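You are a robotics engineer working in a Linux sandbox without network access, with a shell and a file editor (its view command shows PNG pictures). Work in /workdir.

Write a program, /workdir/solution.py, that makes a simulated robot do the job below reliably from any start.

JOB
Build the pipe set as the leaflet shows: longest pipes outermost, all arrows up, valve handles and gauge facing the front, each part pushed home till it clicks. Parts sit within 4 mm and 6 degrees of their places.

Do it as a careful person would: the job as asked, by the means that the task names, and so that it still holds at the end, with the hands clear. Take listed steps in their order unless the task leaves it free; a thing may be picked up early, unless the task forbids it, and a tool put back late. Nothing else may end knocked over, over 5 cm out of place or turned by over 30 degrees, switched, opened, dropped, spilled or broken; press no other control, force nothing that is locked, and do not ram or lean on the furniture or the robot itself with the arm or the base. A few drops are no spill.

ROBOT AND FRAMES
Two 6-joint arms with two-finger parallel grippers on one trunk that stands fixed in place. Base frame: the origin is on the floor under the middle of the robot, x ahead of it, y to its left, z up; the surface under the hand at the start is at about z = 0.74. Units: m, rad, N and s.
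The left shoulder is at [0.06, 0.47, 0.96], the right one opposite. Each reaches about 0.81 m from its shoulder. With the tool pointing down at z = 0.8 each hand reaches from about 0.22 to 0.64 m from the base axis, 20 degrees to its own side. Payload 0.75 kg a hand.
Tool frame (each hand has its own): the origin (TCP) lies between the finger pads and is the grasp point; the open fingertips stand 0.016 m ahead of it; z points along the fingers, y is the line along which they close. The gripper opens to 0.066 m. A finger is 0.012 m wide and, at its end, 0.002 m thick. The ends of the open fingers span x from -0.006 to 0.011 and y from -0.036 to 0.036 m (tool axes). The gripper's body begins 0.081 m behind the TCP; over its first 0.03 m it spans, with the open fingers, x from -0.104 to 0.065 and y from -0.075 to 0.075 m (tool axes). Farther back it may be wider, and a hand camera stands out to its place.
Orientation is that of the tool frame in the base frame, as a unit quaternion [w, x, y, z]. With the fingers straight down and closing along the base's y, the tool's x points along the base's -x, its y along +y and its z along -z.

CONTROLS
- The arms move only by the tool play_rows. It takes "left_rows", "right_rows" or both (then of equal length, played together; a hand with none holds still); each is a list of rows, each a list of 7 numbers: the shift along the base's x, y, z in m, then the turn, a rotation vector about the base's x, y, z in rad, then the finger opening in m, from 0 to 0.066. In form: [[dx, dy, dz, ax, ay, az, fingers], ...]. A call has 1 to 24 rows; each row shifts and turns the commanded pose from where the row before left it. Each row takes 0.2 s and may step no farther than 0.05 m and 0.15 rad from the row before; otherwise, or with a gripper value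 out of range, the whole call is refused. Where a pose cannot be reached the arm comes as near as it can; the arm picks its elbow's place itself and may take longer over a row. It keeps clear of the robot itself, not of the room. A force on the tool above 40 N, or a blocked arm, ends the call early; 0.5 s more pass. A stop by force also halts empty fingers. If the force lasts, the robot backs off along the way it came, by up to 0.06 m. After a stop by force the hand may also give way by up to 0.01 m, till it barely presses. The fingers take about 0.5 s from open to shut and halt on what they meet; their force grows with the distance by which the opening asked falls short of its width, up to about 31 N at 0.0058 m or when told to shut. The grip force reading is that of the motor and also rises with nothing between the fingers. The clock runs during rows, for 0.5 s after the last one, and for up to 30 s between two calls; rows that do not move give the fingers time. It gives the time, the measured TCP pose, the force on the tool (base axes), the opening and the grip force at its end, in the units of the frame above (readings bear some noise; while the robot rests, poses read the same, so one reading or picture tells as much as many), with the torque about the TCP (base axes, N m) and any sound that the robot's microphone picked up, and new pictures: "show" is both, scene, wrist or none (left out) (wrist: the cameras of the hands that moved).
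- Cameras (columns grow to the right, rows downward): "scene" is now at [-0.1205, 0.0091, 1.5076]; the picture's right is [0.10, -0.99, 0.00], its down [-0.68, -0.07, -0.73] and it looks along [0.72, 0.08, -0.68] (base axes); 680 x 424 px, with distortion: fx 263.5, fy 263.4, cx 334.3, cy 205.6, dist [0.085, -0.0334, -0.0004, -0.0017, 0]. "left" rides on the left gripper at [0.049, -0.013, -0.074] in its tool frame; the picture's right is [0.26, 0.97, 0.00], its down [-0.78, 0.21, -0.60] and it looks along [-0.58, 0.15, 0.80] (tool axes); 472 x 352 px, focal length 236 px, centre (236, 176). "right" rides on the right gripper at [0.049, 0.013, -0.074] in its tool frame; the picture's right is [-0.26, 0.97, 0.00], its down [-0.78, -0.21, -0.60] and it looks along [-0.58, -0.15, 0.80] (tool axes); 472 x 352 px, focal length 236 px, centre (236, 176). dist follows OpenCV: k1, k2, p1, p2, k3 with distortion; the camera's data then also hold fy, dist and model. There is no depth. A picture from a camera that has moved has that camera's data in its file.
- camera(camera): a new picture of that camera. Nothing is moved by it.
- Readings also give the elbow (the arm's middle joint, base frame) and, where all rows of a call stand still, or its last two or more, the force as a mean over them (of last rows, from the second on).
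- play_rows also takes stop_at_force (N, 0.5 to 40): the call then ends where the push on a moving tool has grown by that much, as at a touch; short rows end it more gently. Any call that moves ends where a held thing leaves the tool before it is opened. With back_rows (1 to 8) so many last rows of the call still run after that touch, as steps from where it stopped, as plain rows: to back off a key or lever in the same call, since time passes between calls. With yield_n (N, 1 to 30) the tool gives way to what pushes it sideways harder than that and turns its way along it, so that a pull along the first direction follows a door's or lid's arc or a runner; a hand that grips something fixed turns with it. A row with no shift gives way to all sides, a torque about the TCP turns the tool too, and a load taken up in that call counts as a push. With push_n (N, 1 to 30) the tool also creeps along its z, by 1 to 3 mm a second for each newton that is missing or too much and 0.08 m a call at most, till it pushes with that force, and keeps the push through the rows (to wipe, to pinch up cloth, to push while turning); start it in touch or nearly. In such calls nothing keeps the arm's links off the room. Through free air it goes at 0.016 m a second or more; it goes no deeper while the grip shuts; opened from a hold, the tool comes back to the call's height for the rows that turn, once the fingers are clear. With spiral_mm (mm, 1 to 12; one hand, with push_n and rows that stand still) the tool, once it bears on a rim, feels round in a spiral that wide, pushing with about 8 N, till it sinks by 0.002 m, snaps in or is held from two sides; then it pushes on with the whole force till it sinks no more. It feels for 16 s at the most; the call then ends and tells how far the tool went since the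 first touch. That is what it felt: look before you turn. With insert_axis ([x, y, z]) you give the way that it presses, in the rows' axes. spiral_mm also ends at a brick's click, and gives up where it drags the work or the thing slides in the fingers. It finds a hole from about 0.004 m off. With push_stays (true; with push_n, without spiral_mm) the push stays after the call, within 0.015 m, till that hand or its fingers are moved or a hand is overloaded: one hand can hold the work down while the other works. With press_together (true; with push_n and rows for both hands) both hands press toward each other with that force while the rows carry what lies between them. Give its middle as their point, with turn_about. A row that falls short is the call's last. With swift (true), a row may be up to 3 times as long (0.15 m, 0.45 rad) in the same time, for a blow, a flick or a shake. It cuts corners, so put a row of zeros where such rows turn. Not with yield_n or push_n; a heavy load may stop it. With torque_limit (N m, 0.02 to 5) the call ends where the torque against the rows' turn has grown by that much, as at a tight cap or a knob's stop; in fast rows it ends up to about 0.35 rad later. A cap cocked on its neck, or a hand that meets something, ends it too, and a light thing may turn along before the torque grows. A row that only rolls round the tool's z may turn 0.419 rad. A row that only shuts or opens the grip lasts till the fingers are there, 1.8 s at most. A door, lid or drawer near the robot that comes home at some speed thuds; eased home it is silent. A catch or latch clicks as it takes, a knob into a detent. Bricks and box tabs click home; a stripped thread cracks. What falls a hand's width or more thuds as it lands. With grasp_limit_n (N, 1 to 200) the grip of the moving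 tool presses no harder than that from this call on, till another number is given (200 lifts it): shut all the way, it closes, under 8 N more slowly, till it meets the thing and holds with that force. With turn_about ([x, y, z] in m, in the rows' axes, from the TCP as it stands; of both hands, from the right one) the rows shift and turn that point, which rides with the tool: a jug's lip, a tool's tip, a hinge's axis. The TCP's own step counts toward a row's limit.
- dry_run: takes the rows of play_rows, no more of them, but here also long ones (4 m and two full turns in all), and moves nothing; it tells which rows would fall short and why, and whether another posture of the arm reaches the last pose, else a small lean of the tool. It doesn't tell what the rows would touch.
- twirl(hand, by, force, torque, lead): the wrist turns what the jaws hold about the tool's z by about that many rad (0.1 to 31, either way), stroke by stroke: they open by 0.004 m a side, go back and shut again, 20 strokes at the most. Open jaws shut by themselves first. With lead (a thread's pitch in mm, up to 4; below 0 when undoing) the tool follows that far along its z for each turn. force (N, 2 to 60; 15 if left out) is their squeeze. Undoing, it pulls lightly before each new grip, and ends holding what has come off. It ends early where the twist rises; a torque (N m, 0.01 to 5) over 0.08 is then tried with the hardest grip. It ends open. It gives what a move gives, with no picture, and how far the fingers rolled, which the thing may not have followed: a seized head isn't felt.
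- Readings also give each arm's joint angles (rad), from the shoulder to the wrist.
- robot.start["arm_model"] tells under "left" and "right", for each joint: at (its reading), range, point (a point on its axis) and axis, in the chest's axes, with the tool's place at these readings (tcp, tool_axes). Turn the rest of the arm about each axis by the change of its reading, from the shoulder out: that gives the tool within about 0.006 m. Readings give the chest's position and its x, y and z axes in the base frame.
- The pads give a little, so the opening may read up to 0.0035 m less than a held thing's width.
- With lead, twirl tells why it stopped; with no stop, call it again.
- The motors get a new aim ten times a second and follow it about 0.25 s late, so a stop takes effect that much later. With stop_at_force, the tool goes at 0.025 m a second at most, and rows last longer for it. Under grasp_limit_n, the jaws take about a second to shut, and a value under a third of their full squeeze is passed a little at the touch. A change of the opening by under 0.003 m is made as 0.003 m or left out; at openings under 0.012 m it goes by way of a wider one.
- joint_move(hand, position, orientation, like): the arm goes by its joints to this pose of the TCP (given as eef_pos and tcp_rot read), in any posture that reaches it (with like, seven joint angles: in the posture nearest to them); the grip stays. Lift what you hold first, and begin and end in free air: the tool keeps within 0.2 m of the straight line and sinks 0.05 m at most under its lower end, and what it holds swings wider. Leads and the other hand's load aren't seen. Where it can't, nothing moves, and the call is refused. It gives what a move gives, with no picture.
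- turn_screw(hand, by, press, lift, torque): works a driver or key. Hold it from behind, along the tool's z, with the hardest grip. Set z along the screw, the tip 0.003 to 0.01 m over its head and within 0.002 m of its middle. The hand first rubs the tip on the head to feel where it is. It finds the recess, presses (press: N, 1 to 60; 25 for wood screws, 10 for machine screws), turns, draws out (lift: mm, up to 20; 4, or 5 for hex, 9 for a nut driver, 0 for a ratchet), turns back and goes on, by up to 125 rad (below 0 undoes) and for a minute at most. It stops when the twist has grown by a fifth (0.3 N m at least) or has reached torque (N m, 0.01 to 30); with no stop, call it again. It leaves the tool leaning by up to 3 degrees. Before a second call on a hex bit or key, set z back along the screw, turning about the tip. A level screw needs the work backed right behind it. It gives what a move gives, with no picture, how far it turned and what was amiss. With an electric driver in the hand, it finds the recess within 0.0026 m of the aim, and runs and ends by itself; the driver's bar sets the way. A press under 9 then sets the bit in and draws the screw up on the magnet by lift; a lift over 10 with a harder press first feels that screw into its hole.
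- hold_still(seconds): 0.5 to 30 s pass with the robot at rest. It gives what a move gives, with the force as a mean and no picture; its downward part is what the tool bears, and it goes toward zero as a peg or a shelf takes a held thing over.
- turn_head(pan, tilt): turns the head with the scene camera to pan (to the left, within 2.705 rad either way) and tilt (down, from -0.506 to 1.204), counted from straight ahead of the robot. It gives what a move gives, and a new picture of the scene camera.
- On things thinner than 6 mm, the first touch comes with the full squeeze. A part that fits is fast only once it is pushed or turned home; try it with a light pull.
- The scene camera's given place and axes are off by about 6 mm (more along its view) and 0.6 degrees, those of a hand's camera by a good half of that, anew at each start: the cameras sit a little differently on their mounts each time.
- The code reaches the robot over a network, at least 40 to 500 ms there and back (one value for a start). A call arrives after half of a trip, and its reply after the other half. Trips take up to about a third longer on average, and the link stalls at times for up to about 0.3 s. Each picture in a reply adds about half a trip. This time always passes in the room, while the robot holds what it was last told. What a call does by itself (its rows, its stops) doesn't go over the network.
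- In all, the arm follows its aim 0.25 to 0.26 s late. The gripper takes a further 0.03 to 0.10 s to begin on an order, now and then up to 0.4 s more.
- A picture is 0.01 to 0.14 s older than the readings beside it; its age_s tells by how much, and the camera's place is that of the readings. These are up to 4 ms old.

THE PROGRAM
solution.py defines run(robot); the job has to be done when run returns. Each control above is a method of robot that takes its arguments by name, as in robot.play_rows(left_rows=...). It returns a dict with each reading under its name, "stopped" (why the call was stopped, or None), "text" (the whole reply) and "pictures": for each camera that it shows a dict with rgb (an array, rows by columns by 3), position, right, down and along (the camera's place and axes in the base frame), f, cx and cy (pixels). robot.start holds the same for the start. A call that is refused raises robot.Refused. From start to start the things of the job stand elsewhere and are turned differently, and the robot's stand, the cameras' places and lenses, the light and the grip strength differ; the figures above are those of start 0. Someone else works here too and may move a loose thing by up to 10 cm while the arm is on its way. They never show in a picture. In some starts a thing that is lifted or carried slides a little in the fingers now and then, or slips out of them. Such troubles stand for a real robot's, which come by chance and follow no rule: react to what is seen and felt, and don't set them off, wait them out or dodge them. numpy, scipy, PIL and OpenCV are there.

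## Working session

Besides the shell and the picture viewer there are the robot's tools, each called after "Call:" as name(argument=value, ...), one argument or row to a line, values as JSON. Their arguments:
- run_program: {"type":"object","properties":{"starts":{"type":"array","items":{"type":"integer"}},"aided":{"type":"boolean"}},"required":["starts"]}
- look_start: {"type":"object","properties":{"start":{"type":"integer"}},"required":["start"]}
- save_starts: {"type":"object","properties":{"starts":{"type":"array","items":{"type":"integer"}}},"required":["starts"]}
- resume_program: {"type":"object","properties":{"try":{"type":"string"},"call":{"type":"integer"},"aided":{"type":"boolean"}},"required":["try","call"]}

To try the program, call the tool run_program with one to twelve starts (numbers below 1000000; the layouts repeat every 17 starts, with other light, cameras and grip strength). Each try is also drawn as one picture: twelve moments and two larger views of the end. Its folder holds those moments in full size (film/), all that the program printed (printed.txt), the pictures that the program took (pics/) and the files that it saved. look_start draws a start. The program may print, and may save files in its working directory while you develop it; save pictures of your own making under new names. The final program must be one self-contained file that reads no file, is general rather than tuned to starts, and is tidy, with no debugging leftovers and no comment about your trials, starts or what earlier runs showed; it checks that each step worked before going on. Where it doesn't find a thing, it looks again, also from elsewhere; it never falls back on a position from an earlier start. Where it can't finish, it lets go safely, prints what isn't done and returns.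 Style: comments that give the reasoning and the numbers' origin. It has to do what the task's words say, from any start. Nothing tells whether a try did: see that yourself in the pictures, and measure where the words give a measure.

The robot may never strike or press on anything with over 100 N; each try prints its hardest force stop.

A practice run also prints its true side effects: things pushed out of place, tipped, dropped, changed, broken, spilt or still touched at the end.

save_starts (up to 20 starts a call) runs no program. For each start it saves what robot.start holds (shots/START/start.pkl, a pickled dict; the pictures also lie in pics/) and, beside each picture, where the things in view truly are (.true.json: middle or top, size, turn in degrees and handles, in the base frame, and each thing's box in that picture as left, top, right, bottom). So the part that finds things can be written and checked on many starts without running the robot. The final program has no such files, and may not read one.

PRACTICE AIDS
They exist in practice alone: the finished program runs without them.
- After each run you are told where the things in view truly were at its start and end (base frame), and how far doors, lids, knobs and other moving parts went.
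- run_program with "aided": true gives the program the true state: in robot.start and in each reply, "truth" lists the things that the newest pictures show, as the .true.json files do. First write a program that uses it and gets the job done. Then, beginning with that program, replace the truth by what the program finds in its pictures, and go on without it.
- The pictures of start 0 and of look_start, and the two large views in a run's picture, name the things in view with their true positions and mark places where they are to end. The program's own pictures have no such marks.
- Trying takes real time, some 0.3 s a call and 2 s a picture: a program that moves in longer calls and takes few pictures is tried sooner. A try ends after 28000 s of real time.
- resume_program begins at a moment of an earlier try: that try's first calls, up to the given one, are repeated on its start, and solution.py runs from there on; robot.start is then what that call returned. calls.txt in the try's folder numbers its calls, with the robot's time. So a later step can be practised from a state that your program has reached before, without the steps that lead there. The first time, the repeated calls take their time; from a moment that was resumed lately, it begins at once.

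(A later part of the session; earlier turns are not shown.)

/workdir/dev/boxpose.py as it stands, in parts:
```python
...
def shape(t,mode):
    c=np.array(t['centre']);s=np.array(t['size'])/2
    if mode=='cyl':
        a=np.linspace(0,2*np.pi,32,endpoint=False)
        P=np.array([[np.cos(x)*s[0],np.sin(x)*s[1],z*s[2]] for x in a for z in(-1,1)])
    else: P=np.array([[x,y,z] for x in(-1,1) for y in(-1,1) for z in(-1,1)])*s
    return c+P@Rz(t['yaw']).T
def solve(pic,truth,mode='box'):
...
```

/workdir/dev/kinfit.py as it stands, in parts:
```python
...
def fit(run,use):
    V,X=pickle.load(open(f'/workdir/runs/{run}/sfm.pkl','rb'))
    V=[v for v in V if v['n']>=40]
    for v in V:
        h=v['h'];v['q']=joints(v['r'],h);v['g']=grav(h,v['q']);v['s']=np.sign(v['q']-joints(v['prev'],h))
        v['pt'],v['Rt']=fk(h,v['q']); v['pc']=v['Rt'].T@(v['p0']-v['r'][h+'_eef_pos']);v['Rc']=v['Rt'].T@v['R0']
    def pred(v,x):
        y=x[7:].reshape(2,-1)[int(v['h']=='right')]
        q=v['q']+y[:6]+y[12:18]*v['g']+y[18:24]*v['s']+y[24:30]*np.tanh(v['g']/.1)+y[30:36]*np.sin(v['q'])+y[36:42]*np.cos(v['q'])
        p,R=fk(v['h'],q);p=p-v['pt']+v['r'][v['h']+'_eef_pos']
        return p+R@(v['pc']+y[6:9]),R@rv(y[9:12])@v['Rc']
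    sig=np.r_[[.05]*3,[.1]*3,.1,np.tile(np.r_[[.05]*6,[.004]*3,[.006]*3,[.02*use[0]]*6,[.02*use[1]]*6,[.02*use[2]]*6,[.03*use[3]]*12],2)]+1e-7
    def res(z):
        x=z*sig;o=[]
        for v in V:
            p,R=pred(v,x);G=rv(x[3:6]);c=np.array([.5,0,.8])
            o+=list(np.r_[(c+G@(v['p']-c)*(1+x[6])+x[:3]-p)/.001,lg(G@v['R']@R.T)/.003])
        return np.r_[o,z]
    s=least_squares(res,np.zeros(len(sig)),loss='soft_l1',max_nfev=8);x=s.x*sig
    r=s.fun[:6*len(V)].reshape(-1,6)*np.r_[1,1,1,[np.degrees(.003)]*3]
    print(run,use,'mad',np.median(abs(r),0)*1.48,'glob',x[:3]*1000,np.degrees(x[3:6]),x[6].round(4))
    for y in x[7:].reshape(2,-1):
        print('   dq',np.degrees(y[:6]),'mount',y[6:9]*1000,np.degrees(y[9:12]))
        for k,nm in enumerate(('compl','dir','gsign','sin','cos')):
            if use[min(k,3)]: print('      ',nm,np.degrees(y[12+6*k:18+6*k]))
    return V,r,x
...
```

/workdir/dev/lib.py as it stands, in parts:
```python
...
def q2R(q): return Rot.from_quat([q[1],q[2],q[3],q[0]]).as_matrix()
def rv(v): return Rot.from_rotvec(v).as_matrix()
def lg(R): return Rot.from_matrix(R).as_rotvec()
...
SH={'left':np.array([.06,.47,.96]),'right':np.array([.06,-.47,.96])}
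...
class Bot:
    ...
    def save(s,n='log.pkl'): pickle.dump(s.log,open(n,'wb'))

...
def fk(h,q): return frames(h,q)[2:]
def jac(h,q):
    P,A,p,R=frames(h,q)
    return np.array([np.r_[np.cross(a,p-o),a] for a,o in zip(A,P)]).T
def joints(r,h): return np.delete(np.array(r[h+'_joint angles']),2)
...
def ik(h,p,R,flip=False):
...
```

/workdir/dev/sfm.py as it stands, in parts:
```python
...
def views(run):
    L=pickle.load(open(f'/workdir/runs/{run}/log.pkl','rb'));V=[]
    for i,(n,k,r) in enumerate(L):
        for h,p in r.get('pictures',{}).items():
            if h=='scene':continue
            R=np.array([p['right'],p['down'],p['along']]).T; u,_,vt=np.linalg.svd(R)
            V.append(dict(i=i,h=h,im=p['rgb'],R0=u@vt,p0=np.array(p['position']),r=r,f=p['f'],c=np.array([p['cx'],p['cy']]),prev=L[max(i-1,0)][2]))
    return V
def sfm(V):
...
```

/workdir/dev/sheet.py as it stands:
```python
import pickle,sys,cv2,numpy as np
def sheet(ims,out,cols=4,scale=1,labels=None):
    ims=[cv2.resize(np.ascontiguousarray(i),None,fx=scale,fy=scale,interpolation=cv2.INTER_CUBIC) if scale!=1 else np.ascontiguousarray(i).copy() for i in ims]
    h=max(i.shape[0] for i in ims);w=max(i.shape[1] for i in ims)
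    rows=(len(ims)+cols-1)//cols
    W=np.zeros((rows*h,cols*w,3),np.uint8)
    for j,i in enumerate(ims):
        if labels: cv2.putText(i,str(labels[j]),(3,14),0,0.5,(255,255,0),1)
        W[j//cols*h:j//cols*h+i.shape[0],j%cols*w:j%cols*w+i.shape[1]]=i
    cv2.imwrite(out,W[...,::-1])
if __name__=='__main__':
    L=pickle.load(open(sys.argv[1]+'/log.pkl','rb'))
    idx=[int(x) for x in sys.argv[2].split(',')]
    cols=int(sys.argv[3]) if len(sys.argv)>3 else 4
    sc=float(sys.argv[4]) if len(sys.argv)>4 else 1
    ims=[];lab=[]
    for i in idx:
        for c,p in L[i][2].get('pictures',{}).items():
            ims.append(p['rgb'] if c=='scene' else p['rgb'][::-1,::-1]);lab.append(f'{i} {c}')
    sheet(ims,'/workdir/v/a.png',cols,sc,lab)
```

```bash
cd /workdir; python3 - <<'E'
import re
s=open('dev/kinfit.py').read()
s=s.replace("s=least_squares(res,np.zeros(len(sig)),loss='soft_l1',max_nfev=8);x=s.x*sig\n    r=s.fun[","""z=np.zeros(len(sig));act=np.where(sig>1e-6)[0]
    for it in range(8):
        f=res(z)
        if it<3: J=np.array([(res(z+1e-4*np.eye(len(z))[k])-f)/1e-4 for k in act]).T
        w=1/np.sqrt(1+(f/(1 if it>1 else 20))**2);w[6*len(V):]=1
        z[act]-=np.linalg.lstsq(J*w[:,None],f*w,rcond=None)[0]
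    x=z*sig
    r=res(z)[""")
open('dev/kinfit.py','w').write(s)
E
time python3 dev/kinfit.py
```

```text
006_start0 (0, 0, 0, 0) mad [0.43 0.68 0.77 0.09 0.09 0.06] glob [ 6.13 -0.3   6.26] [-0.72 -0.42  1.22] 0.0013
   dq [-1.63 -0.59 -0.43  4.42 -0.89  1.87] mount [-3.37  1.66  2.01] [ 0.03  0.17 -0.03]
   dq [ 0.14 -0.62  0.36 -0.29 -2.28 -1.9 ] mount [ 3.43  0.48 -2.26] [ 0.31 -0.36 -0.03]
006_start0 (1, 1, 1, 0) mad [0.49 0.57 0.69 0.11 0.09 0.06] glob [ 6.35 -0.34  6.33] [-0.76 -0.47  1.26] 0.001
   dq [-1.64 -0.61 -0.1   4.42 -0.94  1.88] mount [-3.33  1.52  2.44] [ 0.02  0.16 -0.03]
       compl [-0.    0.01 -0.09 -0.22 -0.33  0.  ]
       dir [ 0.01  0.01 -0.   -0.    0.03  0.  ]
       gsign [-0.   -0.1  -0.02 -0.01  0.09  0.  ]
   dq [ 0.17 -0.53 -0.99 -0.32 -2.48 -1.92] mount [ 3.52  0.14 -1.25] [ 0.34 -0.35 -0.03]
       compl [-0.   -0.01  0.44  0.04  0.2  -0.  ]
       dir [-0.03 -0.01  0.02  0.01  0.06 -0.05]
       gsign [-0.   -0.09 -0.16 -0.03  0.37  0.  ]
006_start7 (0, 0, 0, 0) mad [0.5  0.76 0.69 0.07 0.14 0.07] glob [-2.49  4.5   5.78] [-1.3   0.55  1.73] -0.0081
   dq [-2.36 -0.39 -0.16  6.3   1.11 -0.02] mount [ 5.04 -1.69 -2.01] [-0.27 -0.1   0.  ]
   dq [ 1.57 -0.56  0.88 -4.22 -1.63  0.25] mount [-2.28 -1.72  5.59] [ 0.42 -0.1   0.01]
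006_start7 (1, 1, 1, 0) mad [0.58 0.65 0.5  0.08 0.09 0.07] glob [-2.44  4.98  5.31] [-1.26  0.52  1.75] -0.008
   dq [-2.39 -0.55  0.14  6.29  1.08 -0.02] mount [ 5.23 -1.78 -1.64] [-0.31 -0.11  0.  ]
       compl [-0.    0.03 -0.08 -0.27 -0.24  0.  ]
       dir [ 0.01 -0.02 -0.   -0.01  0.04  0.02]
       gsign [-0.   -0.09  0.02 -0.02  0.14 -0.  ]
   dq [ 1.54 -0.14 -0.39 -4.27 -1.69  0.24] mount [-3.09 -1.32  4.79] [ 0.41 -0.33  0.01]
       compl [ 0.   -0.05  0.5   0.01 -0.15  0.  ]
       dir [ 0.   -0.07 -0.1   0.05 -0.01  0.03]
       gsign [ 0.   -0.02 -0.06  0.35 -0.13  0.  ]
006_start8 (0, 0, 0, 0) mad [0.39 0.27 0.47 0.08 0.1  0.04] glob [ 4.11 10.98  0.53] [ 2.05 -0.96  0.07] 0.0047
   dq [ 0.26  0.1  -0.16 -2.67 -0.45  1.  ] mount [ 7.04  0.04 -6.79] [-0.41 -0.02 -0.02]
   dq [-0.74  0.09  0.01  2.78 -1.95  0.09] mount [-2.87 -0.35  2.61] [ 0.26  0.24 -0.  ]
006_start8 (1, 1, 1, 0) mad [0.38 0.23 0.51 0.07 0.08 0.05] glob [ 4.91 12.22  0.47] [ 2.05 -0.99  0.19] 0.0045
   dq [ 0.15 -0.03 -0.2  -2.69 -0.46  1.01] mount [ 7.08  0.13 -6.44] [-0.41 -0.05 -0.03]
       compl [-0.    0.01  0.05  0.23  0.11  0.  ]
       dir [ 0.01 -0.01 -0.01 -0.   -0.    0.02]
       gsign [ 0.   -0.01 -0.03 -0.01  0.04  0.  ]
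   dq [-0.81  0.49 -0.52  2.83 -2.04 -0.24] mount [-3.37 -0.    3.55] [ 0.27  0.19 -0.01]
       compl [-0.   -0.05  0.09 -0.    0.02 -0.  ]
       dir [-0.07  0.03  0.04 -0.05 -0.05 -0.15]
       gsign [-0.    0.08 -0.08  0.03  0.42  0.  ]
real	0m5.683s
user	0m7.066s
sys	0m0.128s
```

```bash
cd /workdir; python3 - <<'E'
import json
for i in range(17):
    s=''
    for h in ('left','right','scene'):
        p=json.load(open(f'shots/{i}/pics/000_{h}.json')); s+=f" | {p['f']} {p.get('fy','')} {p['cx']} {p['cy']} {p.get('dist','')}"
    d=json.load(open(f'shots/{i}/pics/000_scene.true.json'))['things']
    print(i,s,{t['tilt'] for t in d if 'pipe' in t['name'] or 'cover' in t['name']},d[0]['foot_top_z'])
E
cat > dev/calib.py <<'E'
import sys; sys.path.insert(0,'/workdir/dev')
from lib import *
from sfm import views
import cv2
np.set_printoptions(precision=2,suppress=True,linewidth=200)
def features(V):
    sift=cv2.SIFT_create(contrastThreshold=0.02,enable_precise_upscale=True)
    for h in SH:
        W=[v for v in V if v['h']==h]
        mx=np.percentile([cv2.GaussianBlur(v['im'],(0,0),1).max(2) for v in W],85,axis=0)
        mask=cv2.erode((mx>100).astype(np.uint8),np.ones((7,7)))
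        for v in W:
            k,d=sift.detectAndCompute(cv2.cvtColor(v['im'],cv2.COLOR_RGB2GRAY),mask)
            u=(np.array([x.pt for x in k])+.5-v['c'])/v['f'];v['u']=np.c_[u,np.ones(len(u))]; v['d']=np.sqrt(d/d.sum(1,keepdims=True))
def match(V):
    M=[]
    for a,A in enumerate(V):
        for b,B in enumerate(V[:a]):
            S=A['d']@B['d'].T; j=S.argmax(1); s=np.partition(S,-2,1)[:,-2:]; d=np.sqrt(2-2*s.clip(0,1))
            ok=(d[:,1]<.8*d[:,0])&(S.argmax(0)[j]==np.arange(len(j)))
            ia=np.where(ok)[0];ib=j[ok]
            if len(ia)<12: continue
            E,m=cv2.findEssentialMat(A['u'][ia,:2],B['u'][ib,:2],np.eye(3),cv2.RANSAC,.99,1/236,300)
            if m is None or m.sum()<max(12,.3*len(ia)): continue
            M+=[np.r_[a,b,A['u'][x],B['u'][y]] for x,y in zip(ia[m[:,0]>0],ib[m[:,0]>0])]
    return np.array(M)
SIG=np.r_[np.radians([2,1,1,5,2,2]),[.004,.002,.004],[.005]*3]
def prep(V):
    for v in V:
        h=v['h'];v['q']=joints(v['r'],h)
        Rt=fk(h,v['q'])[1];pt=np.array(v['r'][h+'_eef_pos'])
        J=jac(h,v['q']);W=np.r_[[1/1e-4]*3,[1/1e-3]*3]
        e=np.r_[pt-fk(h,v['q'])[0],lg(q2R(v['r'][h+'_tcp_rot'])@Rt.T)]
        v['q']=v['q']+np.linalg.lstsq(np.r_[J*W[:,None],np.eye(6)/5e-4],np.r_[e*W,np.zeros(6)],rcond=None)[0]
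        pt,Rt=fk(h,v['q'])
        v['pc']=Rt.T@(v['p0']-pt);v['Rc']=Rt.T@v['R0']
def campose(v,x):
    y=x.reshape(2,-1)[int(v['h']=='right')]
    p,R=fk(v['h'],v['q']+y[:6])
    return p+R@(v['pc']+y[6:9]),R@rv(y[9:12])@v['Rc']
def calibrate(V,M):
    sig=np.tile(SIG,2);a=M[:,0].astype(int);b=M[:,1].astype(int)
    def res(z):
        P=[campose(v,z*sig) for v in V];p=np.array([x[0] for x in P]);R=np.array([x[1] for x in P])
        da=np.einsum('nij,nj->ni',R[a],M[:,2:5]);db=np.einsum('nij,nj->ni',R[b],M[:,5:8]);t=p[b]-p[a]
        ga=np.einsum('nij,ni->nj',R[a],np.cross(db,t))[:,:2];gb=np.einsum('nij,ni->nj',R[b],np.cross(t,da))[:,:2]
        return 236*(t*np.cross(da,db)).sum(1)/np.sqrt((ga**2).sum(1)+(gb**2).sum(1))
    z=np.zeros(len(sig))
    _,inv,cnt=np.unique(a*1000+b,return_inverse=True,return_counts=True)
    wn=1/np.sqrt(.3**2+.3**2*cnt[inv]/6)
    for sc in (20,10,5,3,2,1,.7,.7,.7,.7):
        f=res(z);J=np.array([(res(z+1e-4*e)-f)/1e-4 for e in np.eye(len(z))]).T
        w=wn/np.sqrt(1+(f/sc)**2)/max(1,sc/2)
        H=(J*w[:,None]**2).T@J+np.eye(len(z))
        z-=np.linalg.solve(H,J.T@(f*w*w)+z)
    return z*sig,np.sqrt(np.diag(np.linalg.inv(H)))*sig,f
def show(x):
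    for y in x.reshape(2,-1): print('   dq',np.degrees(y[:6]),'mount',y[6:9]*1000,np.degrees(y[9:12]))
if __name__=='__main__':
  for run in sys.argv[1:]:
    V=views(run)[2:];prep(V);features(V);M=match(V)
    x,s,f=calibrate(V,M);print(run,len(M),np.median(abs(f)));show(x);show(s)
    np.save(f'/workdir/dev/cal_{run.split("start")[1]}.npy',x)
    for k in range(3):
        keep=np.arange(len(V))%4==k
        Mk=M[keep[M[:,0].astype(int)]&keep[M[:,1].astype(int)]]
        y,s,f=calibrate(V,Mk)
        d=np.array([np.r_[(campose(v,y)[0]-campose(v,x)[0])*1000,np.degrees(lg(campose(v,y)[1]@campose(v,x)[1].T))] for v in V])
        print(' subset',len(Mk),'L',d[:30].mean(0),d[:30].std(0),'R',d[30:].mean(0),d[30:].std(0))
E
time python3 dev/calib.py 006_start0 006_start7 006_start8
```

```text
0  | 236.0  236.0 176.0  | 236.0  236.0 176.0  | 263.5 263.4 334.3 205.6 [0.085, -0.0334, -0.0004, -0.0017, 0] {0} [0.74, 0.815]
1  | 236.0  236.0 176.0  | 236.0  236.0 176.0  | 342.1 342.1 334.3 205.6 [0.085, -0.0334, -0.0004, -0.0017, 0] {0} [0.74, 0.815]
2  | 236.0  236.0 176.0  | 236.0  236.0 176.0  | 281.3 281.3 334.3 205.6 [0.085, -0.0334, -0.0004, -0.0017, 0] {0} [0.74, 0.815]
3  | 236.0  236.0 176.0  | 236.0  236.0 176.0  | 267.5 267.5 334.3 205.6 [0.085, -0.0334, -0.0004, -0.0017, 0] {0} [0.74, 0.815]
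4  | 236.0  236.0 176.0  | 236.0  236.0 176.0  | 342.8 342.8 334.3 205.6 [0.085, -0.0334, -0.0004, -0.0017, 0] {0} [0.74, 0.815]
5  | 236.0  236.0 176.0  | 236.0  236.0 176.0  | 331.0 331.0 334.3 205.6 [0.085, -0.0334, -0.0004, -0.0017, 0] {0} [0.74, 0.815]
6  | 236.0  236.0 176.0  | 236.0  236.0 176.0  | 295.1 295.0 334.3 205.6 [0.085, -0.0334, -0.0004, -0.0017, 0] {0} [0.74, 0.815]
7  | 236.0  236.0 176.0  | 236.0  236.0 176.0  | 331.2 331.2 334.3 205.6 [0.085, -0.0334, -0.0004, -0.0017, 0] {0} [0.74, 0.815]
8  | 236.0  236.0 176.0  | 236.0  236.0 176.0  | 263.5 263.5 334.3 205.6 [0.085, -0.0334, -0.0004, -0.0017, 0] {0} [0.74, 0.815]
9  | 236.0  236.0 176.0  | 236.0  236.0 176.0  | 296.3 296.2 334.3 205.6 [0.085, -0.0334, -0.0004, -0.0017, 0] {0} [0.74, 0.815]
10  | 236.0  236.0 176.0  | 236.0  236.0 176.0  | 276.8 276.8 334.3 205.6 [0.085, -0.0334, -0.0004, -0.0017, 0] {0} [0.74, 0.815]
11  | 236.0  236.0 176.0  | 236.0  236.0 176.0  | 267.5 267.5 334.3 205.6 [0.085, -0.0334, -0.0004, -0.0017, 0] {0} [0.74, 0.815]
12  | 236.0  236.0 176.0  | 236.0  236.0 176.0  | 332.6 332.5 334.3 205.6 [0.085, -0.0334, -0.0004, -0.0017, 0] {0} [0.74, 0.815]
13  | 236.0  236.0 176.0  | 236.0  236.0 176.0  | 300.3 300.3 334.3 205.6 [0.085, -0.0334, -0.0004, -0.0017, 0] {0} [0.74, 0.815]
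14  | 236.0  236.0 176.0  | 236.0  236.0 176.0  | 295.8 295.8 334.3 205.6 [0.085, -0.0334, -0.0004, -0.0017, 0] {0} [0.74, 0.815]
15  | 236.0  236.0 176.0  | 236.0  236.0 176.0  | 291.1 291.0 334.3 205.6 [0.085, -0.0334, -0.0004, -0.0017, 0] {0} [0.74, 0.815]
16  | 236.0  236.0 176.0  | 236.0  236.0 176.0  | 300.9 300.9 334.3 205.6 [0.085, -0.0334, -0.0004, -0.0017, 0] {0} [0.74, 0.815]
006_start0 54413 0.2811122235845625
   dq [-1.58 -0.   -0.63  4.43 -1.1   1.7 ] mount [-3.65  1.32  1.76] [-0.01  0.32 -0.13]
   dq [-0.06 -0.1   0.32 -0.1  -2.34 -1.59] mount [ 3.87  1.26 -4.79] [ 0.22 -0.34 -0.06]
   dq [0.01 0.02 0.02 0.   0.02 0.28] mount [0.1  0.23 0.14] [0.01 0.01 0.28]
   dq [0.01 0.02 0.02 0.01 0.02 0.28] mount [0.12 0.27 0.13] [0.01 0.01 0.28]
 subset 4011 L [ 0.22 -0.09  0.72 -0.09 -0.19  0.1 ] [0.67 0.39 0.27 0.05 0.03 0.05] R [ 1.11  0.24  2.02 -0.08  0.01  0.01] [0.41 0.21 0.28 0.01 0.03 0.02]
 subset 3079 L [-4.07  1.09  6.31 -0.45 -0.9  -0.27] [0.83 1.03 1.36 0.22 0.09 0.06] R [-3.15 -4.05 13.61  0.34  0.06  0.14] [1.84 5.07 4.7  0.78 0.5  0.27]
 subset 3013 L [ 0.36 -0.08 -2.4   0.01  0.25  0.24] [0.47 0.56 0.19 0.09 0.03 0.05] R [ 0.78  0.71 -1.83 -0.03  0.24  0.14] [0.21 0.45 0.3  0.07 0.02 0.02]
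006_start7 30239 0.27378650615843075
   dq [-2.52 -0.03 -0.67  6.32  1.53 -0.05] mount [ 5.34 -0.98 -2.71] [-0.16 -0.07  0.06]
   dq [ 1.37  0.42 -0.28 -3.95 -1.01  0.24] mount [-4.22 -0.09  0.15] [ 0.27 -0.   -0.04]
   dq [0.01 0.02 0.02 0.01 0.02 0.28] mount [0.12 0.28 0.14] [0.01 0.02 0.28]
   dq [0.01 0.02 0.02 0.01 0.02 0.28] mount [0.13 0.23 0.16] [0.01 0.02 0.28]
 subset 1559 L [-0.32  0.31  5.88 -0.06 -0.33 -0.08] [0.31 0.66 0.57 0.06 0.09 0.1 ] R [ 0.19 -0.8   5.11  0.23 -0.25  0.05] [0.25 0.24 0.74 0.06 0.06 0.03]
 subset 1577 L [-0.82 -0.6   2.3  -0.14 -0.21 -0.25] [0.5  0.19 0.22 0.04 0.02 0.02] R [-0.75 -3.57  1.1   0.28 -0.06  0.02] [1.07 0.36 0.81 0.05 0.18 0.06]
 subset 1917 L [-0.6  -0.95 -3.44  0.14 -0.33  0.23] [0.83 0.35 0.17 0.09 0.13 0.06] R [ 1.25 -1.77  0.05  0.24  0.32  0.16] [0.54 0.5  0.24 0.12 0.05 0.05]
006_start8 31488 0.2638672019579824
   dq [ 0.56  0.4  -0.28 -2.69 -0.39  0.99] mount [ 7.05  0.66 -8.64] [-0.34  0.07 -0.06]
   dq [-0.77  0.15 -0.08  2.87 -1.6   0.41] mount [-0.15  0.27  1.42] [ 0.12  0.14 -0.01]
   dq [0.01 0.02 0.02 0.01 0.02 0.28] mount [0.11 0.28 0.14] [0.01 0.02 0.28]
   dq [0.01 0.02 0.03 0.01 0.03 0.28] mount [0.14 0.27 0.15] [0.02 0.02 0.28]
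 subset 1587 L [ 1.44  1.   -1.88  0.06  0.05  0.38] [0.75 0.31 0.17 0.02 0.04 0.02] R [-1.67  0.24 -6.12  0.09 -1.15  0.37] [0.81 0.49 0.45 0.27 0.12 0.07]
 subset 1819 L [ 0.67 -0.61 -0.18  0.01  0.17 -0.1 ] [0.29 0.5  0.28 0.06 0.04 0.02] R [-0.27 -1.97 -2.41  0.18 -0.06 -0.04] [0.54 0.36 0.12 0.03 0.1  0.09]
 subset 1767 L [-0.01  1.12 -0.78 -0.13 -0.21  0.2 ] [0.53 0.28 0.3  0.05 0.03 0.01] R [ 2.69  0.86  2.38 -0.11  0.22  0.18] [0.71 0.62 0.68 0.08 0.04 0.04]
real	1m58.450s
user	3m36.360s
sys	0m1.335s
```

```bash
cd /workdir; python3 - <<'E'
import sys; sys.path.insert(0,'/workdir/dev')
from sheet import *
L=pickle.load(open('runs/004_start0/log.pkl','rb'))
def crop(i,x,y,w=180,h=140):
    p=list(L[i][2]['pictures'].values())[0]['rgb'][::-1,::-1]; return p[y:y+h,x:x+w]
sheet([crop(18,120,165),crop(22,100,150),crop(27,80,212),crop(27,220,135),crop(26,200,180),crop(30,160,140),crop(35,175,170,190),crop(34,130,155),crop(4,110,195)],'v/a.png',3,3.3)
E
```

```text
(no output)
```

View /workdir/v/a.png

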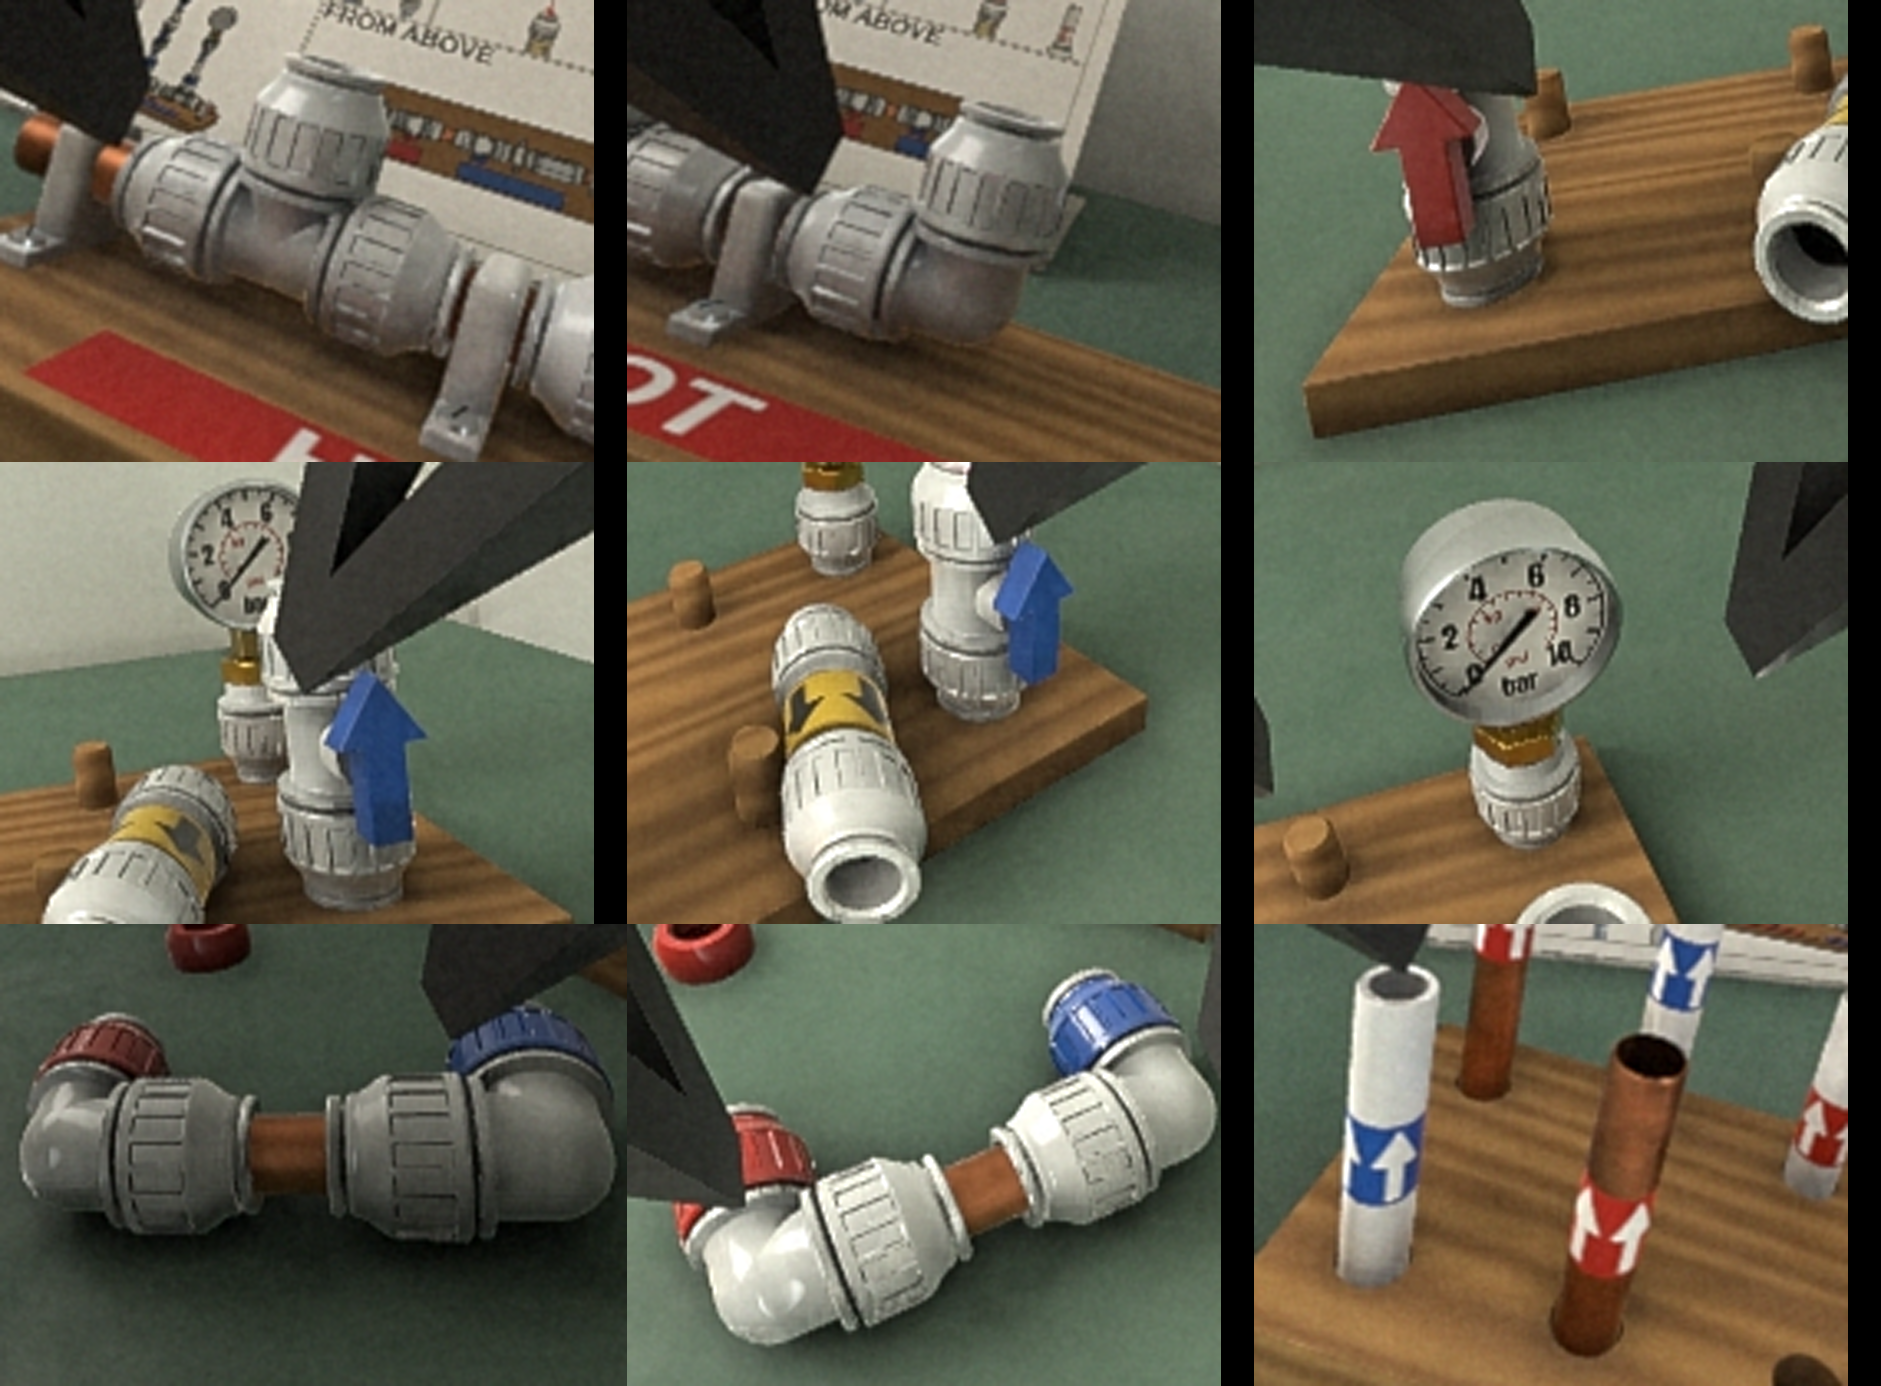

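```bash
cd /workdir; cat > dev/chk.py <<'E'
import sys; sys.path.insert(0,'/workdir/dev')
from calib import *
import kinfit
for st in (0,7,8):
    run=f'006_start{st}'
    V=views(run)[2:];prep(V);x=np.load(f'dev/cal_{st}.npy')
    _,_,xk=kinfit.fit(run,(0,0,0,0)); xk=xk[7:].reshape(2,-1)[:,:12].ravel(); np.save(f'dev/calk_{st}.npy',xk)
    L=pickle.load(open(f'runs/{run}/log.pkl','rb'))
    for nm,xx in (('epi',x),('kin',xk)):
      for t in L[0][2]['truth']:
        if 'cover' not in t['name']: continue
        for h in SH:
          A=np.zeros((3,3));b=np.zeros(3);n=0
          for v in V:
            if v['h']!=h: continue
            p,R=campose(v,xx);q=(np.array(t['centre'])-p)@R
            if q[2]<.05: continue
            u=q[:2]/q[2]*236+v['c']; r=int(.02/q[2]*236*1.4)+3
            if not(r<u[0]<472-r and r<u[1]<352-r): continue
            x0,y0=int(u[0])-r,int(u[1])-r;im=v['im'][y0:y0+2*r,x0:x0+2*r].astype(float)
            m=(im[...,0]>im[...,1]*1.2+3) if 'red' in t['name'] else (im[...,2]>im[...,1]*1.15+3)
            cs=cv2.findContours(cv2.morphologyEx(m.astype(np.uint8),cv2.MORPH_OPEN,np.ones((2,2))),0,1)[0]
            if not cs: continue
            c=cv2.convexHull(max(cs,key=cv2.contourArea));mm=cv2.moments(c)
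            if mm['m00']<.75*np.pi*(.0145/q[2]*236)**2: continue
            uu=np.array([mm['m10'],mm['m01']])/mm['m00']+[x0,y0]
            d=R@np.r_[(uu-v['c'])/236,1];d/=np.linalg.norm(d);M=np.eye(3)-np.outer(d,d);A+=M;b+=M@p;n+=1
          if n>5: print('    ',nm,t['name'],h,n,t['centre'],(np.linalg.solve(A,b)-t['centre'])*1000)
E
python3 dev/chk.py
```

```text
006_start0 (0, 0, 0, 0) mad [0.43 0.68 0.77 0.09 0.09 0.06] glob [ 6.13 -0.3   6.26] [-0.72 -0.42  1.22] 0.0013
   dq [-1.63 -0.59 -0.43  4.42 -0.89  1.87] mount [-3.37  1.66  2.01] [ 0.03  0.17 -0.03]
   dq [ 0.14 -0.62  0.36 -0.29 -2.28 -1.9 ] mount [ 3.43  0.48 -2.26] [ 0.31 -0.36 -0.03]
     epi red collet cover left 10 [0.368, 0.263, 0.747] [ 7.61 -1.71 -0.59]
     epi red collet cover left 11 [0.368, -0.039, 0.747] [ 9.24 -1.56 -1.97]
     epi red collet cover right 12 [0.368, -0.039, 0.747] [ 8.02 -0.43 -0.57]
     kin red collet cover left 11 [0.368, 0.263, 0.747] [ 7.44 -0.75  2.88]
     kin red collet cover left 11 [0.368, -0.039, 0.747] [ 9.7  -0.61  2.45]
     kin red collet cover right 11 [0.368, -0.039, 0.747] [9.46 0.14 1.88]
006_start7 (0, 0, 0, 0) mad [0.5  0.76 0.69 0.07 0.14 0.07] glob [-2.49  4.5   5.78] [-1.3   0.55  1.73] -0.0081
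   dq [-2.36 -0.39 -0.16  6.3   1.11 -0.02] mount [ 5.04 -1.69 -2.01] [-0.27 -0.1   0.  ]
   dq [ 1.57 -0.56  0.88 -4.22 -1.63  0.25] mount [-2.28 -1.72  5.59] [ 0.42 -0.1   0.01]
     epi red collet cover left 14 [0.421, -0.084, 0.747] [ 4.13 -0.26 -1.98]
     epi red collet cover right 14 [0.421, -0.084, 0.747] [ 2.6  -0.06  0.07]
     epi blue collet cover left 19 [0.418, 0.081, 0.747] [ 2.92 -0.15 -0.76]
     epi blue collet cover right 8 [0.418, 0.081, 0.747] [ 1.32 -0.06  2.  ]
     kin red collet cover left 14 [0.421, -0.084, 0.747] [ 3.94 -2.63 -2.96]
     kin red collet cover right 15 [0.421, -0.084, 0.747] [ 2.52 -2.85 -4.89]
     kin blue collet cover left 19 [0.418, 0.081, 0.747] [ 2.86 -1.77 -2.09]
     kin blue collet cover right 8 [0.418, 0.081, 0.747] [ 2.39 -0.41 -2.79]
006_start8 (0, 0, 0, 0) mad [0.39 0.27 0.47 0.08 0.1  0.04] glob [ 4.11 10.98  0.53] [ 2.05 -0.96  0.07] 0.0047
   dq [ 0.26  0.1  -0.16 -2.67 -0.45  1.  ] mount [ 7.04  0.04 -6.79] [-0.41 -0.02 -0.02]
   dq [-0.74  0.09  0.01  2.78 -1.95  0.09] mount [-2.87 -0.35  2.61] [ 0.26  0.24 -0.  ]
     epi red collet cover left 18 [0.579, 0.038, 0.747] [ 10.47  -5.95 -22.71]
     epi red collet cover right 18 [0.579, 0.038, 0.747] [-13.22  -2.08  -2.44]
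     kin red collet cover left 21 [0.579, 0.038, 0.747] [  7.03  -6.27 -21.7 ]
     kin red collet cover right 18 [0.579, 0.038, 0.747] [-14.78  -1.47  -0.51]
```

```bash
cd /workdir; python3 - <<'E'
import sys; sys.path.insert(0,'/workdir/dev')
from lib import *
np.set_printoptions(precision=2,suppress=True,linewidth=200)
for run in ('005_start0','005_start2'):
  O=pickle.load(open(f'/workdir/runs/{run}/out.pkl','rb'))
  for lo,hi in ((1,63),(64,126)):
    E=[];W=[]
    for h,p,R,r in O[lo:hi]:
        q=joints(r,h);J=jac(h,q)
        E.append(ik(h,p,R)-q);W.append(np.r_[r[h+'_mean force'],r[h+'_torque']])
    E=np.array(E);W=np.array(W)
    print(run,lo,'q',q,'e10/90',np.percentile(E,5,0)*1000,np.percentile(E,95,0)*1000)
    A=np.linalg.lstsq(np.c_[E,np.ones(len(E))],W,rcond=None)[0]
    print('res',(W-np.c_[E,np.ones(len(E))]@A).std(0))
    if run=='005_start0':
        print(-J.T@A[:6].T)
    for K in ([43,265,227,10,37,10],):
        tau=(E-E.mean(0))*K
        for nm,Wp in (('full',-tau@np.linalg.inv(J)),('pos6',-tau@np.linalg.pinv(J[:3])),('pos3',-tau[:,:3]@np.linalg.inv(J[:3,:3]))):
            print(nm,[np.round((np.corrcoef(Wp[:,k],W[:,k])[0,1],np.polyfit(Wp[:,k],W[:,k],1)[0]),2) for k in range(Wp.shape[1])])
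E
```

```text
005_start0 1 q [ 0.42  0.25  1.58  0.14  1.26 -0.13] e10/90 [  1.93 -20.35  -5.1  -20.43 -15.54   7.  ] [ 13.59   4.95  13.89 -16.    -8.44  22.39]
res [1.29 0.78 0.41 0.03 0.05 0.02]
[[ 60.35   8.12 -19.37  24.6  -23.   -19.32]
 [ 30.75  73.22 142.18  11.12 101.71 -25.16]
 [ 20.66 -50.98 306.58 -43.79 205.68   7.32]
 [ 35.     7.14 -30.92  23.33 -24.32  -6.48]
 [ -2.16 -72.39 143.26 -34.98  95.79  17.17]
 [ 10.78  -1.12  -3.02   6.68  -0.28   6.54]]
full [array([0.96, 0.49]), array([0.96, 0.64]), array([0.93, 0.58]), array([0.5 , 0.02]), array([0.7 , 0.02]), array([0.25, 0.06])]
pos6 [array([0.97, 1.17]), array([0.96, 1.27]), array([0.4 , 0.18])]
pos3 [array([0.96, 0.65]), array([0.96, 0.72]), array([0.27, 0.1 ])]
005_start0 64 q [ 0.72  0.35  1.66 -0.01  0.58  0.04] e10/90 [  1.52 -27.88 -10.32 -53.63 -20.49  32.05] [ 13.49   0.42  11.99 -36.29  -5.36  54.74]
res [1.64 1.39 0.5  0.05 0.06 0.02]
[[ 66.87  -9.56   5.66  27.49  -3.23  21.06]
 [-23.01  95.05 147.69  33.46  46.27  28.03]
 [-54.13 -43.98 328.46  16.16 188.23  52.75]
 [ 15.13  -1.77   2.94  17.69   0.61  14.9 ]
 [-16.93 -49.41 154.33  -8.71 104.04  12.12]
 [  2.2   -0.08   0.66  14.86   0.67  12.84]]
full [array([0.93, 0.56]), array([0.92, 0.53]), array([0.96, 0.55]), array([0.61, 0.03]), array([0.65, 0.03]), array([0.57, 0.13])]
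pos6 [array([0.94, 0.93]), array([0.93, 0.88]), array([0.66, 0.26])]
pos3 [array([0.93, 0.69]), array([0.93, 0.65]), array([0.6 , 0.22])]
005_start2 1 q [ 0.42  0.25  1.57  0.15  1.27 -0.13] e10/90 [  4.02 -15.72  -9.46 -23.39 -16.91   7.55] [ 16.19   8.96  13.89 -19.53  -8.27  24.38]
res [1.96 1.21 0.57 0.04 0.05 0.03]
full [array([0.94, 0.5 ]), array([0.94, 0.66]), array([0.94, 0.58]), array([0.64, 0.04]), array([0.69, 0.02]), array([0.08, 0.02])]
pos6 [array([0.94, 1.18]), array([0.94, 1.31]), array([0.21, 0.12])]
pos3 [array([0.94, 0.66]), array([0.94, 0.74]), array([0.05, 0.02])]
005_start2 64 q [ 0.71  0.35  1.66 -0.01  0.59  0.04] e10/90 [  1.75 -22.12 -16.29 -52.42 -16.51  37.56] [ 14.03   6.42   8.54 -39.93  -2.63  56.36]
res [1.86 1.44 0.57 0.06 0.08 0.04]
full [array([0.95, 0.57]), array([0.95, 0.54]), array([0.95, 0.55]), array([0.53, 0.03]), array([0.68, 0.04]), array([0.58, 0.16])]
pos6 [array([0.95, 0.95]), array([0.95, 0.9 ]), array([0.54, 0.2 ])]
pos3 [array([0.95, 0.7 ]), array([0.95, 0.67]), array([0.47, 0.16])]
```

```bash
cd /workdir; cat > dev/sfm2.py <<'E'
import sys; sys.path.insert(0,'/workdir/dev')
from calib import *
import sfm
V=views('004_start0')[2:]+views('006_start0')[2::2];prep(V);x=np.load('dev/cal_0.npy')
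for v in V: v['p0'],v['R0']=campose(v,x)
X=sfm.sfm(V)
for v in V: print(v['i'],v['h'],v['n'],(v['p']-v['p0'])*1000,np.degrees(lg(v['R']@v['R0'].T)))
pickle.dump((V,X),open('dev/sfm0.pkl','wb'))
E
(python3 dev/sfm2.py > dev/sfm2.out 2>&1 &) ; cat > dev/vis.py <<'E'
import numpy as np, cv2
from scipy.spatial.transform import Rotation
MM=1e-3
X,Y,Z=np.eye(3)
def unit(v): return v/np.linalg.norm(v,axis=-1,keepdims=True)
def rot(v): return cv2.Rodrigues(np.asarray(v,float))[0]
def rotvec(R): return Rotation.from_matrix(R).as_rotvec()
def pose(p=(0,0,0),R=np.eye(3)):
    T=np.eye(4);T[:3,:3]=R;T[:3,3]=p;return T
def inv(T): return pose(-T[:3,:3].T@T[:3,3],T[:3,:3].T)
def apply(T,P): return np.asarray(P)@T[:3,:3].T+T[:3,3]
def along(a):
    a=unit(np.array(a,float));x=unit(np.cross(Y if abs(a[1])<.9 else Z,a))
    return np.column_stack([x,np.cross(a,x),a])
TABLE,WOOD,WHITE,COPPER,RED,BLUE,YELLOW,GREY,BORE,ROBOT,OTHER=range(11)

class Lathe:
    def __init__(s,at,axis,rows):
        s.T=pose(np.array(at)*MM,along(axis)); rows=np.array(rows,float)
        s.z0,s.z1,s.r0,s.r1=rows[:,:4].T*MM; s.mat=rows[:,4].astype(int)
        s.k=(s.r1-s.r0)/(s.z1-s.z0)
        lo,hi=s.z0.min(),s.z1.max()
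        s.centre=apply(s.T,Z*(lo+hi)/2); s.radius=np.hypot((hi-lo)/2,max(s.r0.max(),s.r1.max()))
    def cast(s,o,D):
        o=(o-s.T[:3,3])@s.T[:3,:3];D=D@s.T[:3,:3]
        dz=D[:,2:]+1e-12;r=s.r0+s.k*(o[2]-s.z0)
        rr=(D[:,:2]**2).sum(1)[:,None];od=(D[:,:2]@o[:2])[:,None];oo=o[:2]@o[:2]
        a=rr-(s.k*dz)**2;b=od-r*s.k*dz;disc=b*b-a*(oo-r*r)
        t=(-b-np.sqrt(np.maximum(disc,0)))/(a+1e-15);z=o[2]+t*dz
        t=np.where((disc>0)&(z>=s.z0)&(z<=s.z1)&(t>0),t,np.inf)
        tc=(np.where(dz>0,s.z0,s.z1)-o[2])/dz
        cap=(oo+2*tc*od+tc*tc*rr<np.where(dz>0,s.r0,s.r1)**2)&(tc>0)
        t=np.where(cap,tc,t);j=t.argmin(1)
        return t[np.arange(len(t)),j],s.mat[j]
    def edges(s,eye,step):
        o=(eye-s.T[:3,3])@s.T[:3,:3];P=[];Tn=[]
        for z,r in {(round(z,5),round(r,5)) for z,r in zip(np.r_[s.z0,s.z1],np.r_[s.r0,s.r1])}:
            n=int(2*np.pi*r/step)+1;a=(np.arange(n)+z*313%1)*2*np.pi/n;c,sn=np.cos(a),np.sin(a)
            P.append(np.column_stack([r*c,r*sn,0*a+z]));Tn.append(np.column_stack([-sn,c,0*a]))
        d=np.hypot(o[0],o[1])+1e-9;az=np.arctan2(o[1],o[0])
        for z0,z1,r0,k in zip(s.z0,s.z1,s.r0,s.k):
            c=(r0+k*(o[2]-z0))/d;n=int((z1-z0)/step+.5)
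            if abs(c)<1 and n:
                h=(np.arange(n)[:,None]+.5)/n*(z1-z0)
                for a in (az+np.arccos(c),az-np.arccos(c)):
                    e=np.array([np.cos(a),np.sin(a),0]);P.append(e*r0+Z*z0+h*(e*k+Z));Tn.append(np.tile(unit(e*k+Z),(n,1)))
        return apply(s.T,np.concatenate(P)),np.concatenate(Tn)@s.T[:3,:3].T
class Prism:
    def __init__(s,outline,lo,hi,mat,R=np.eye(3)):
        outline=np.array(outline,float);n=len(outline)
        V=np.r_[np.c_[outline,np.full(n,lo)],np.c_[outline,np.full(n,hi)]]*MM@R.T
        k=np.arange(n);nxt=(k+1)%n
        s.lines=V[np.r_[np.c_[k,nxt],np.c_[k,nxt]+n,np.c_[k,k+n]]]
        s.centre=V.mean(0);s.radius=np.linalg.norm(V-s.centre,axis=1).max()
        N=unit(np.cross(V[nxt]-V[k],R[:,2]));N*=np.sign(((V[k]-s.centre)*N).sum(1))[:,None]
        s.N=np.r_[N,[R[:,2],-R[:,2]]];s.d=(V@s.N.T).max(0);s.mat=mat;s.V=V
    def cast(s,o,D):
        den=D@s.N.T+1e-12;t=(s.d-s.N@o)/den
        t0=np.where(den<0,t,-np.inf).max(1);t1=np.where(den>0,t,np.inf).min(1)
        return np.where((t0<t1)&(t0>0),t0,np.inf),np.full(len(D),s.mat)
    def edges(s,eye,step):
        P=[];Tn=[]
        for a,b in s.lines:
            L=np.linalg.norm(b-a);n=int(L/step+.5)
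            if n: P.append(a+(np.arange(n)[:,None]+.5)/n*(b-a));Tn.append(np.tile((b-a)/L,(n,1)))
        return (np.concatenate(P),np.concatenate(Tn)) if P else (np.zeros((0,3)),)*2
def box(x,y,z,mat): return Prism([(x[0],y[0]),(x[1],y[0]),(x[1],y[1]),(x[0],y[1])],*z,mat)

def cast(eye,D,things):
    """things: list of (shape, T)"""
    depth=np.full(len(D),np.inf);mat=np.full(len(D),OTHER);who=np.full(len(D),-1)
    for k,(shape,T) in enumerate(things):
        o=(eye-T[:3,3])@T[:3,:3];d=D@T[:3,:3]
        C=np.array([s.centre for s in shape])-o;rad=np.array([s.radius for s in shape])
        near=(C@d.T)**2>((C*C).sum(1)-rad**2)[:,None]
        for s,m in zip(shape,near):
            i=np.flatnonzero(m)
            if len(i):
                t,c=s.cast(o,d[i]);b=t<depth[i];i=i[b];depth[i]=t[b];mat[i]=c[b];who[i]=k
    return depth,mat,who
class View:
    def __init__(s,rgb,T,f=236.,c=(235.5,175.5)):
        s.rgb=rgb;s.T=T;s.f=f;s.c=np.array(c)
    @property
    def eye(s): return s.T[:3,3]
    def project(s,P):
        q=(np.asarray(P)-s.eye)@s.T[:3,:3]
        return q[...,:2]/np.maximum(q[...,2:],1e-3)*s.f+s.c,q[...,2]
    def rays(s,u):
        u=(np.asarray(u)-s.c)/s.f
        return unit(np.concatenate([u,np.ones_like(u[...,:1])],-1)@s.T[:3,:3].T)
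    def inside(s,u,m=0):
        return (u[...,0]>m)&(u[...,1]>m)&(u[...,0]<s.rgb.shape[1]-1-m)&(u[...,1]<s.rgb.shape[0]-1-m)
def outline(view,shape,T,others=(),gap=3):
    dist=np.linalg.norm(apply(T,np.mean([s.centre for s in shape],0))-view.eye)
    E=[s.edges((view.eye-T[:3,3])@T[:3,:3],gap*dist/view.f) for s in shape]
    P=apply(T,np.concatenate([e[0] for e in E]));t=np.concatenate([e[1] for e in E])@T[:3,:3].T
    u,z=view.project(P);ok=view.inside(u,3)&(z>.03);P,t,u=P[ok],t[ok],u[ok]
    n=unit(view.project(P+1e-4*t)[0]-u+1e-12)@[[0,1],[-1,0]]
    d,m,w=(a.reshape(4,-1) for a in cast(view.eye,view.rays(np.concatenate([u+k*n for k in(-.2,.2,-1.2,1.2)])),[(shape,T),*others]))
    r=np.linalg.norm(P-view.eye,axis=1);d=np.minimum(d,9)
    flip=d[1]<d[0];n[flip]*=-1
    d,m,w=(np.where(flip,a[[1,0,3,2]],a) for a in (d,m,w))
    ok=(abs(d[0]-r)<.002+r*.012)&((w[0]==0)|((w[1]==0)&(d[1]-d[0]<.002)))&((m[0]!=m[1])|(d[1]-d[0]>.006))&(m[0]==m[2])&(m[1]==m[3])
    return P[ok],u[ok],n[ok],m[0][ok],m[1][ok]
E
sleep 100; cat dev/sfm2.out | head -50
```

```text
(no output)
```

```bash
cd /workdir; sleep 45; cat dev/sfm2.out | awk 'NR==1 || NR%3==0' | head -30
```

```text
1447 9138 0.27691154871388723 0.8160428977894506
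3 left 162 [ 0.84 -1.17 -0.83] [-0.2   0.05 -0.29]
6 left 89 [ 0.24 -1.97 -0.67] [-0.24  0.18 -0.26]
9 left 260 [ 0.13 -0.15  0.23] [-0.27  0.31 -0.37]
12 left 107 [-0.51  1.02  2.23] [-0.08  0.37 -0.32]
15 left 120 [-0.5   2.33  0.91] [-0.39  0.24 -0.38]
18 left 138 [-1.41  0.51  3.31] [-0.18  0.28 -0.27]
21 left 110 [-0.52  0.91  1.52] [-0.05  0.13 -0.19]
24 right 32 [ 5.15 -7.39 -4.22] [1.37 0.77 0.59]
27 right 0 [0. 0. 0.] [0. 0. 0.]
30 right 0 [0. 0. 0.] [0. 0. 0.]
33 right 0 [0. 0. 0.] [0. 0. 0.]
36 right 37 [-0.12 -0.98  0.74] [ 0.06 -0.28  0.02]
39 right 153 [ 0.96  0.86 -0.53] [ 0.09 -0.38  0.17]
2 left 308 [ 1.68 -0.1  -0.56] [-0.26  0.14 -0.3 ]
8 left 140 [ 0.49 -1.33  0.09] [-0.14  0.25 -0.24]
14 left 122 [-0.92  0.81 -0.78] [-0.37 -0.08 -0.23]
20 left 97 [0.34 0.65 1.12] [-0.34  0.27 -0.31]
26 left 99 [-0.13  1.37  0.7 ] [-0.24  0.1  -0.17]
33 right 74 [ 0.55  1.02 -1.2 ] [-0.03 -0.34  0.2 ]
39 right 22 [0.87 0.32 0.33] [-0.09  0.22  0.17]
45 right 160 [-0.91  0.23  0.03] [-0.13 -0.08  0.15]
51 right 97 [-0.89  0.36 -0.4 ] [-0.06 -0.19  0.16]
57 right 94 [-0.72 -1.98  2.15] [0.07 0.11 0.13]
```

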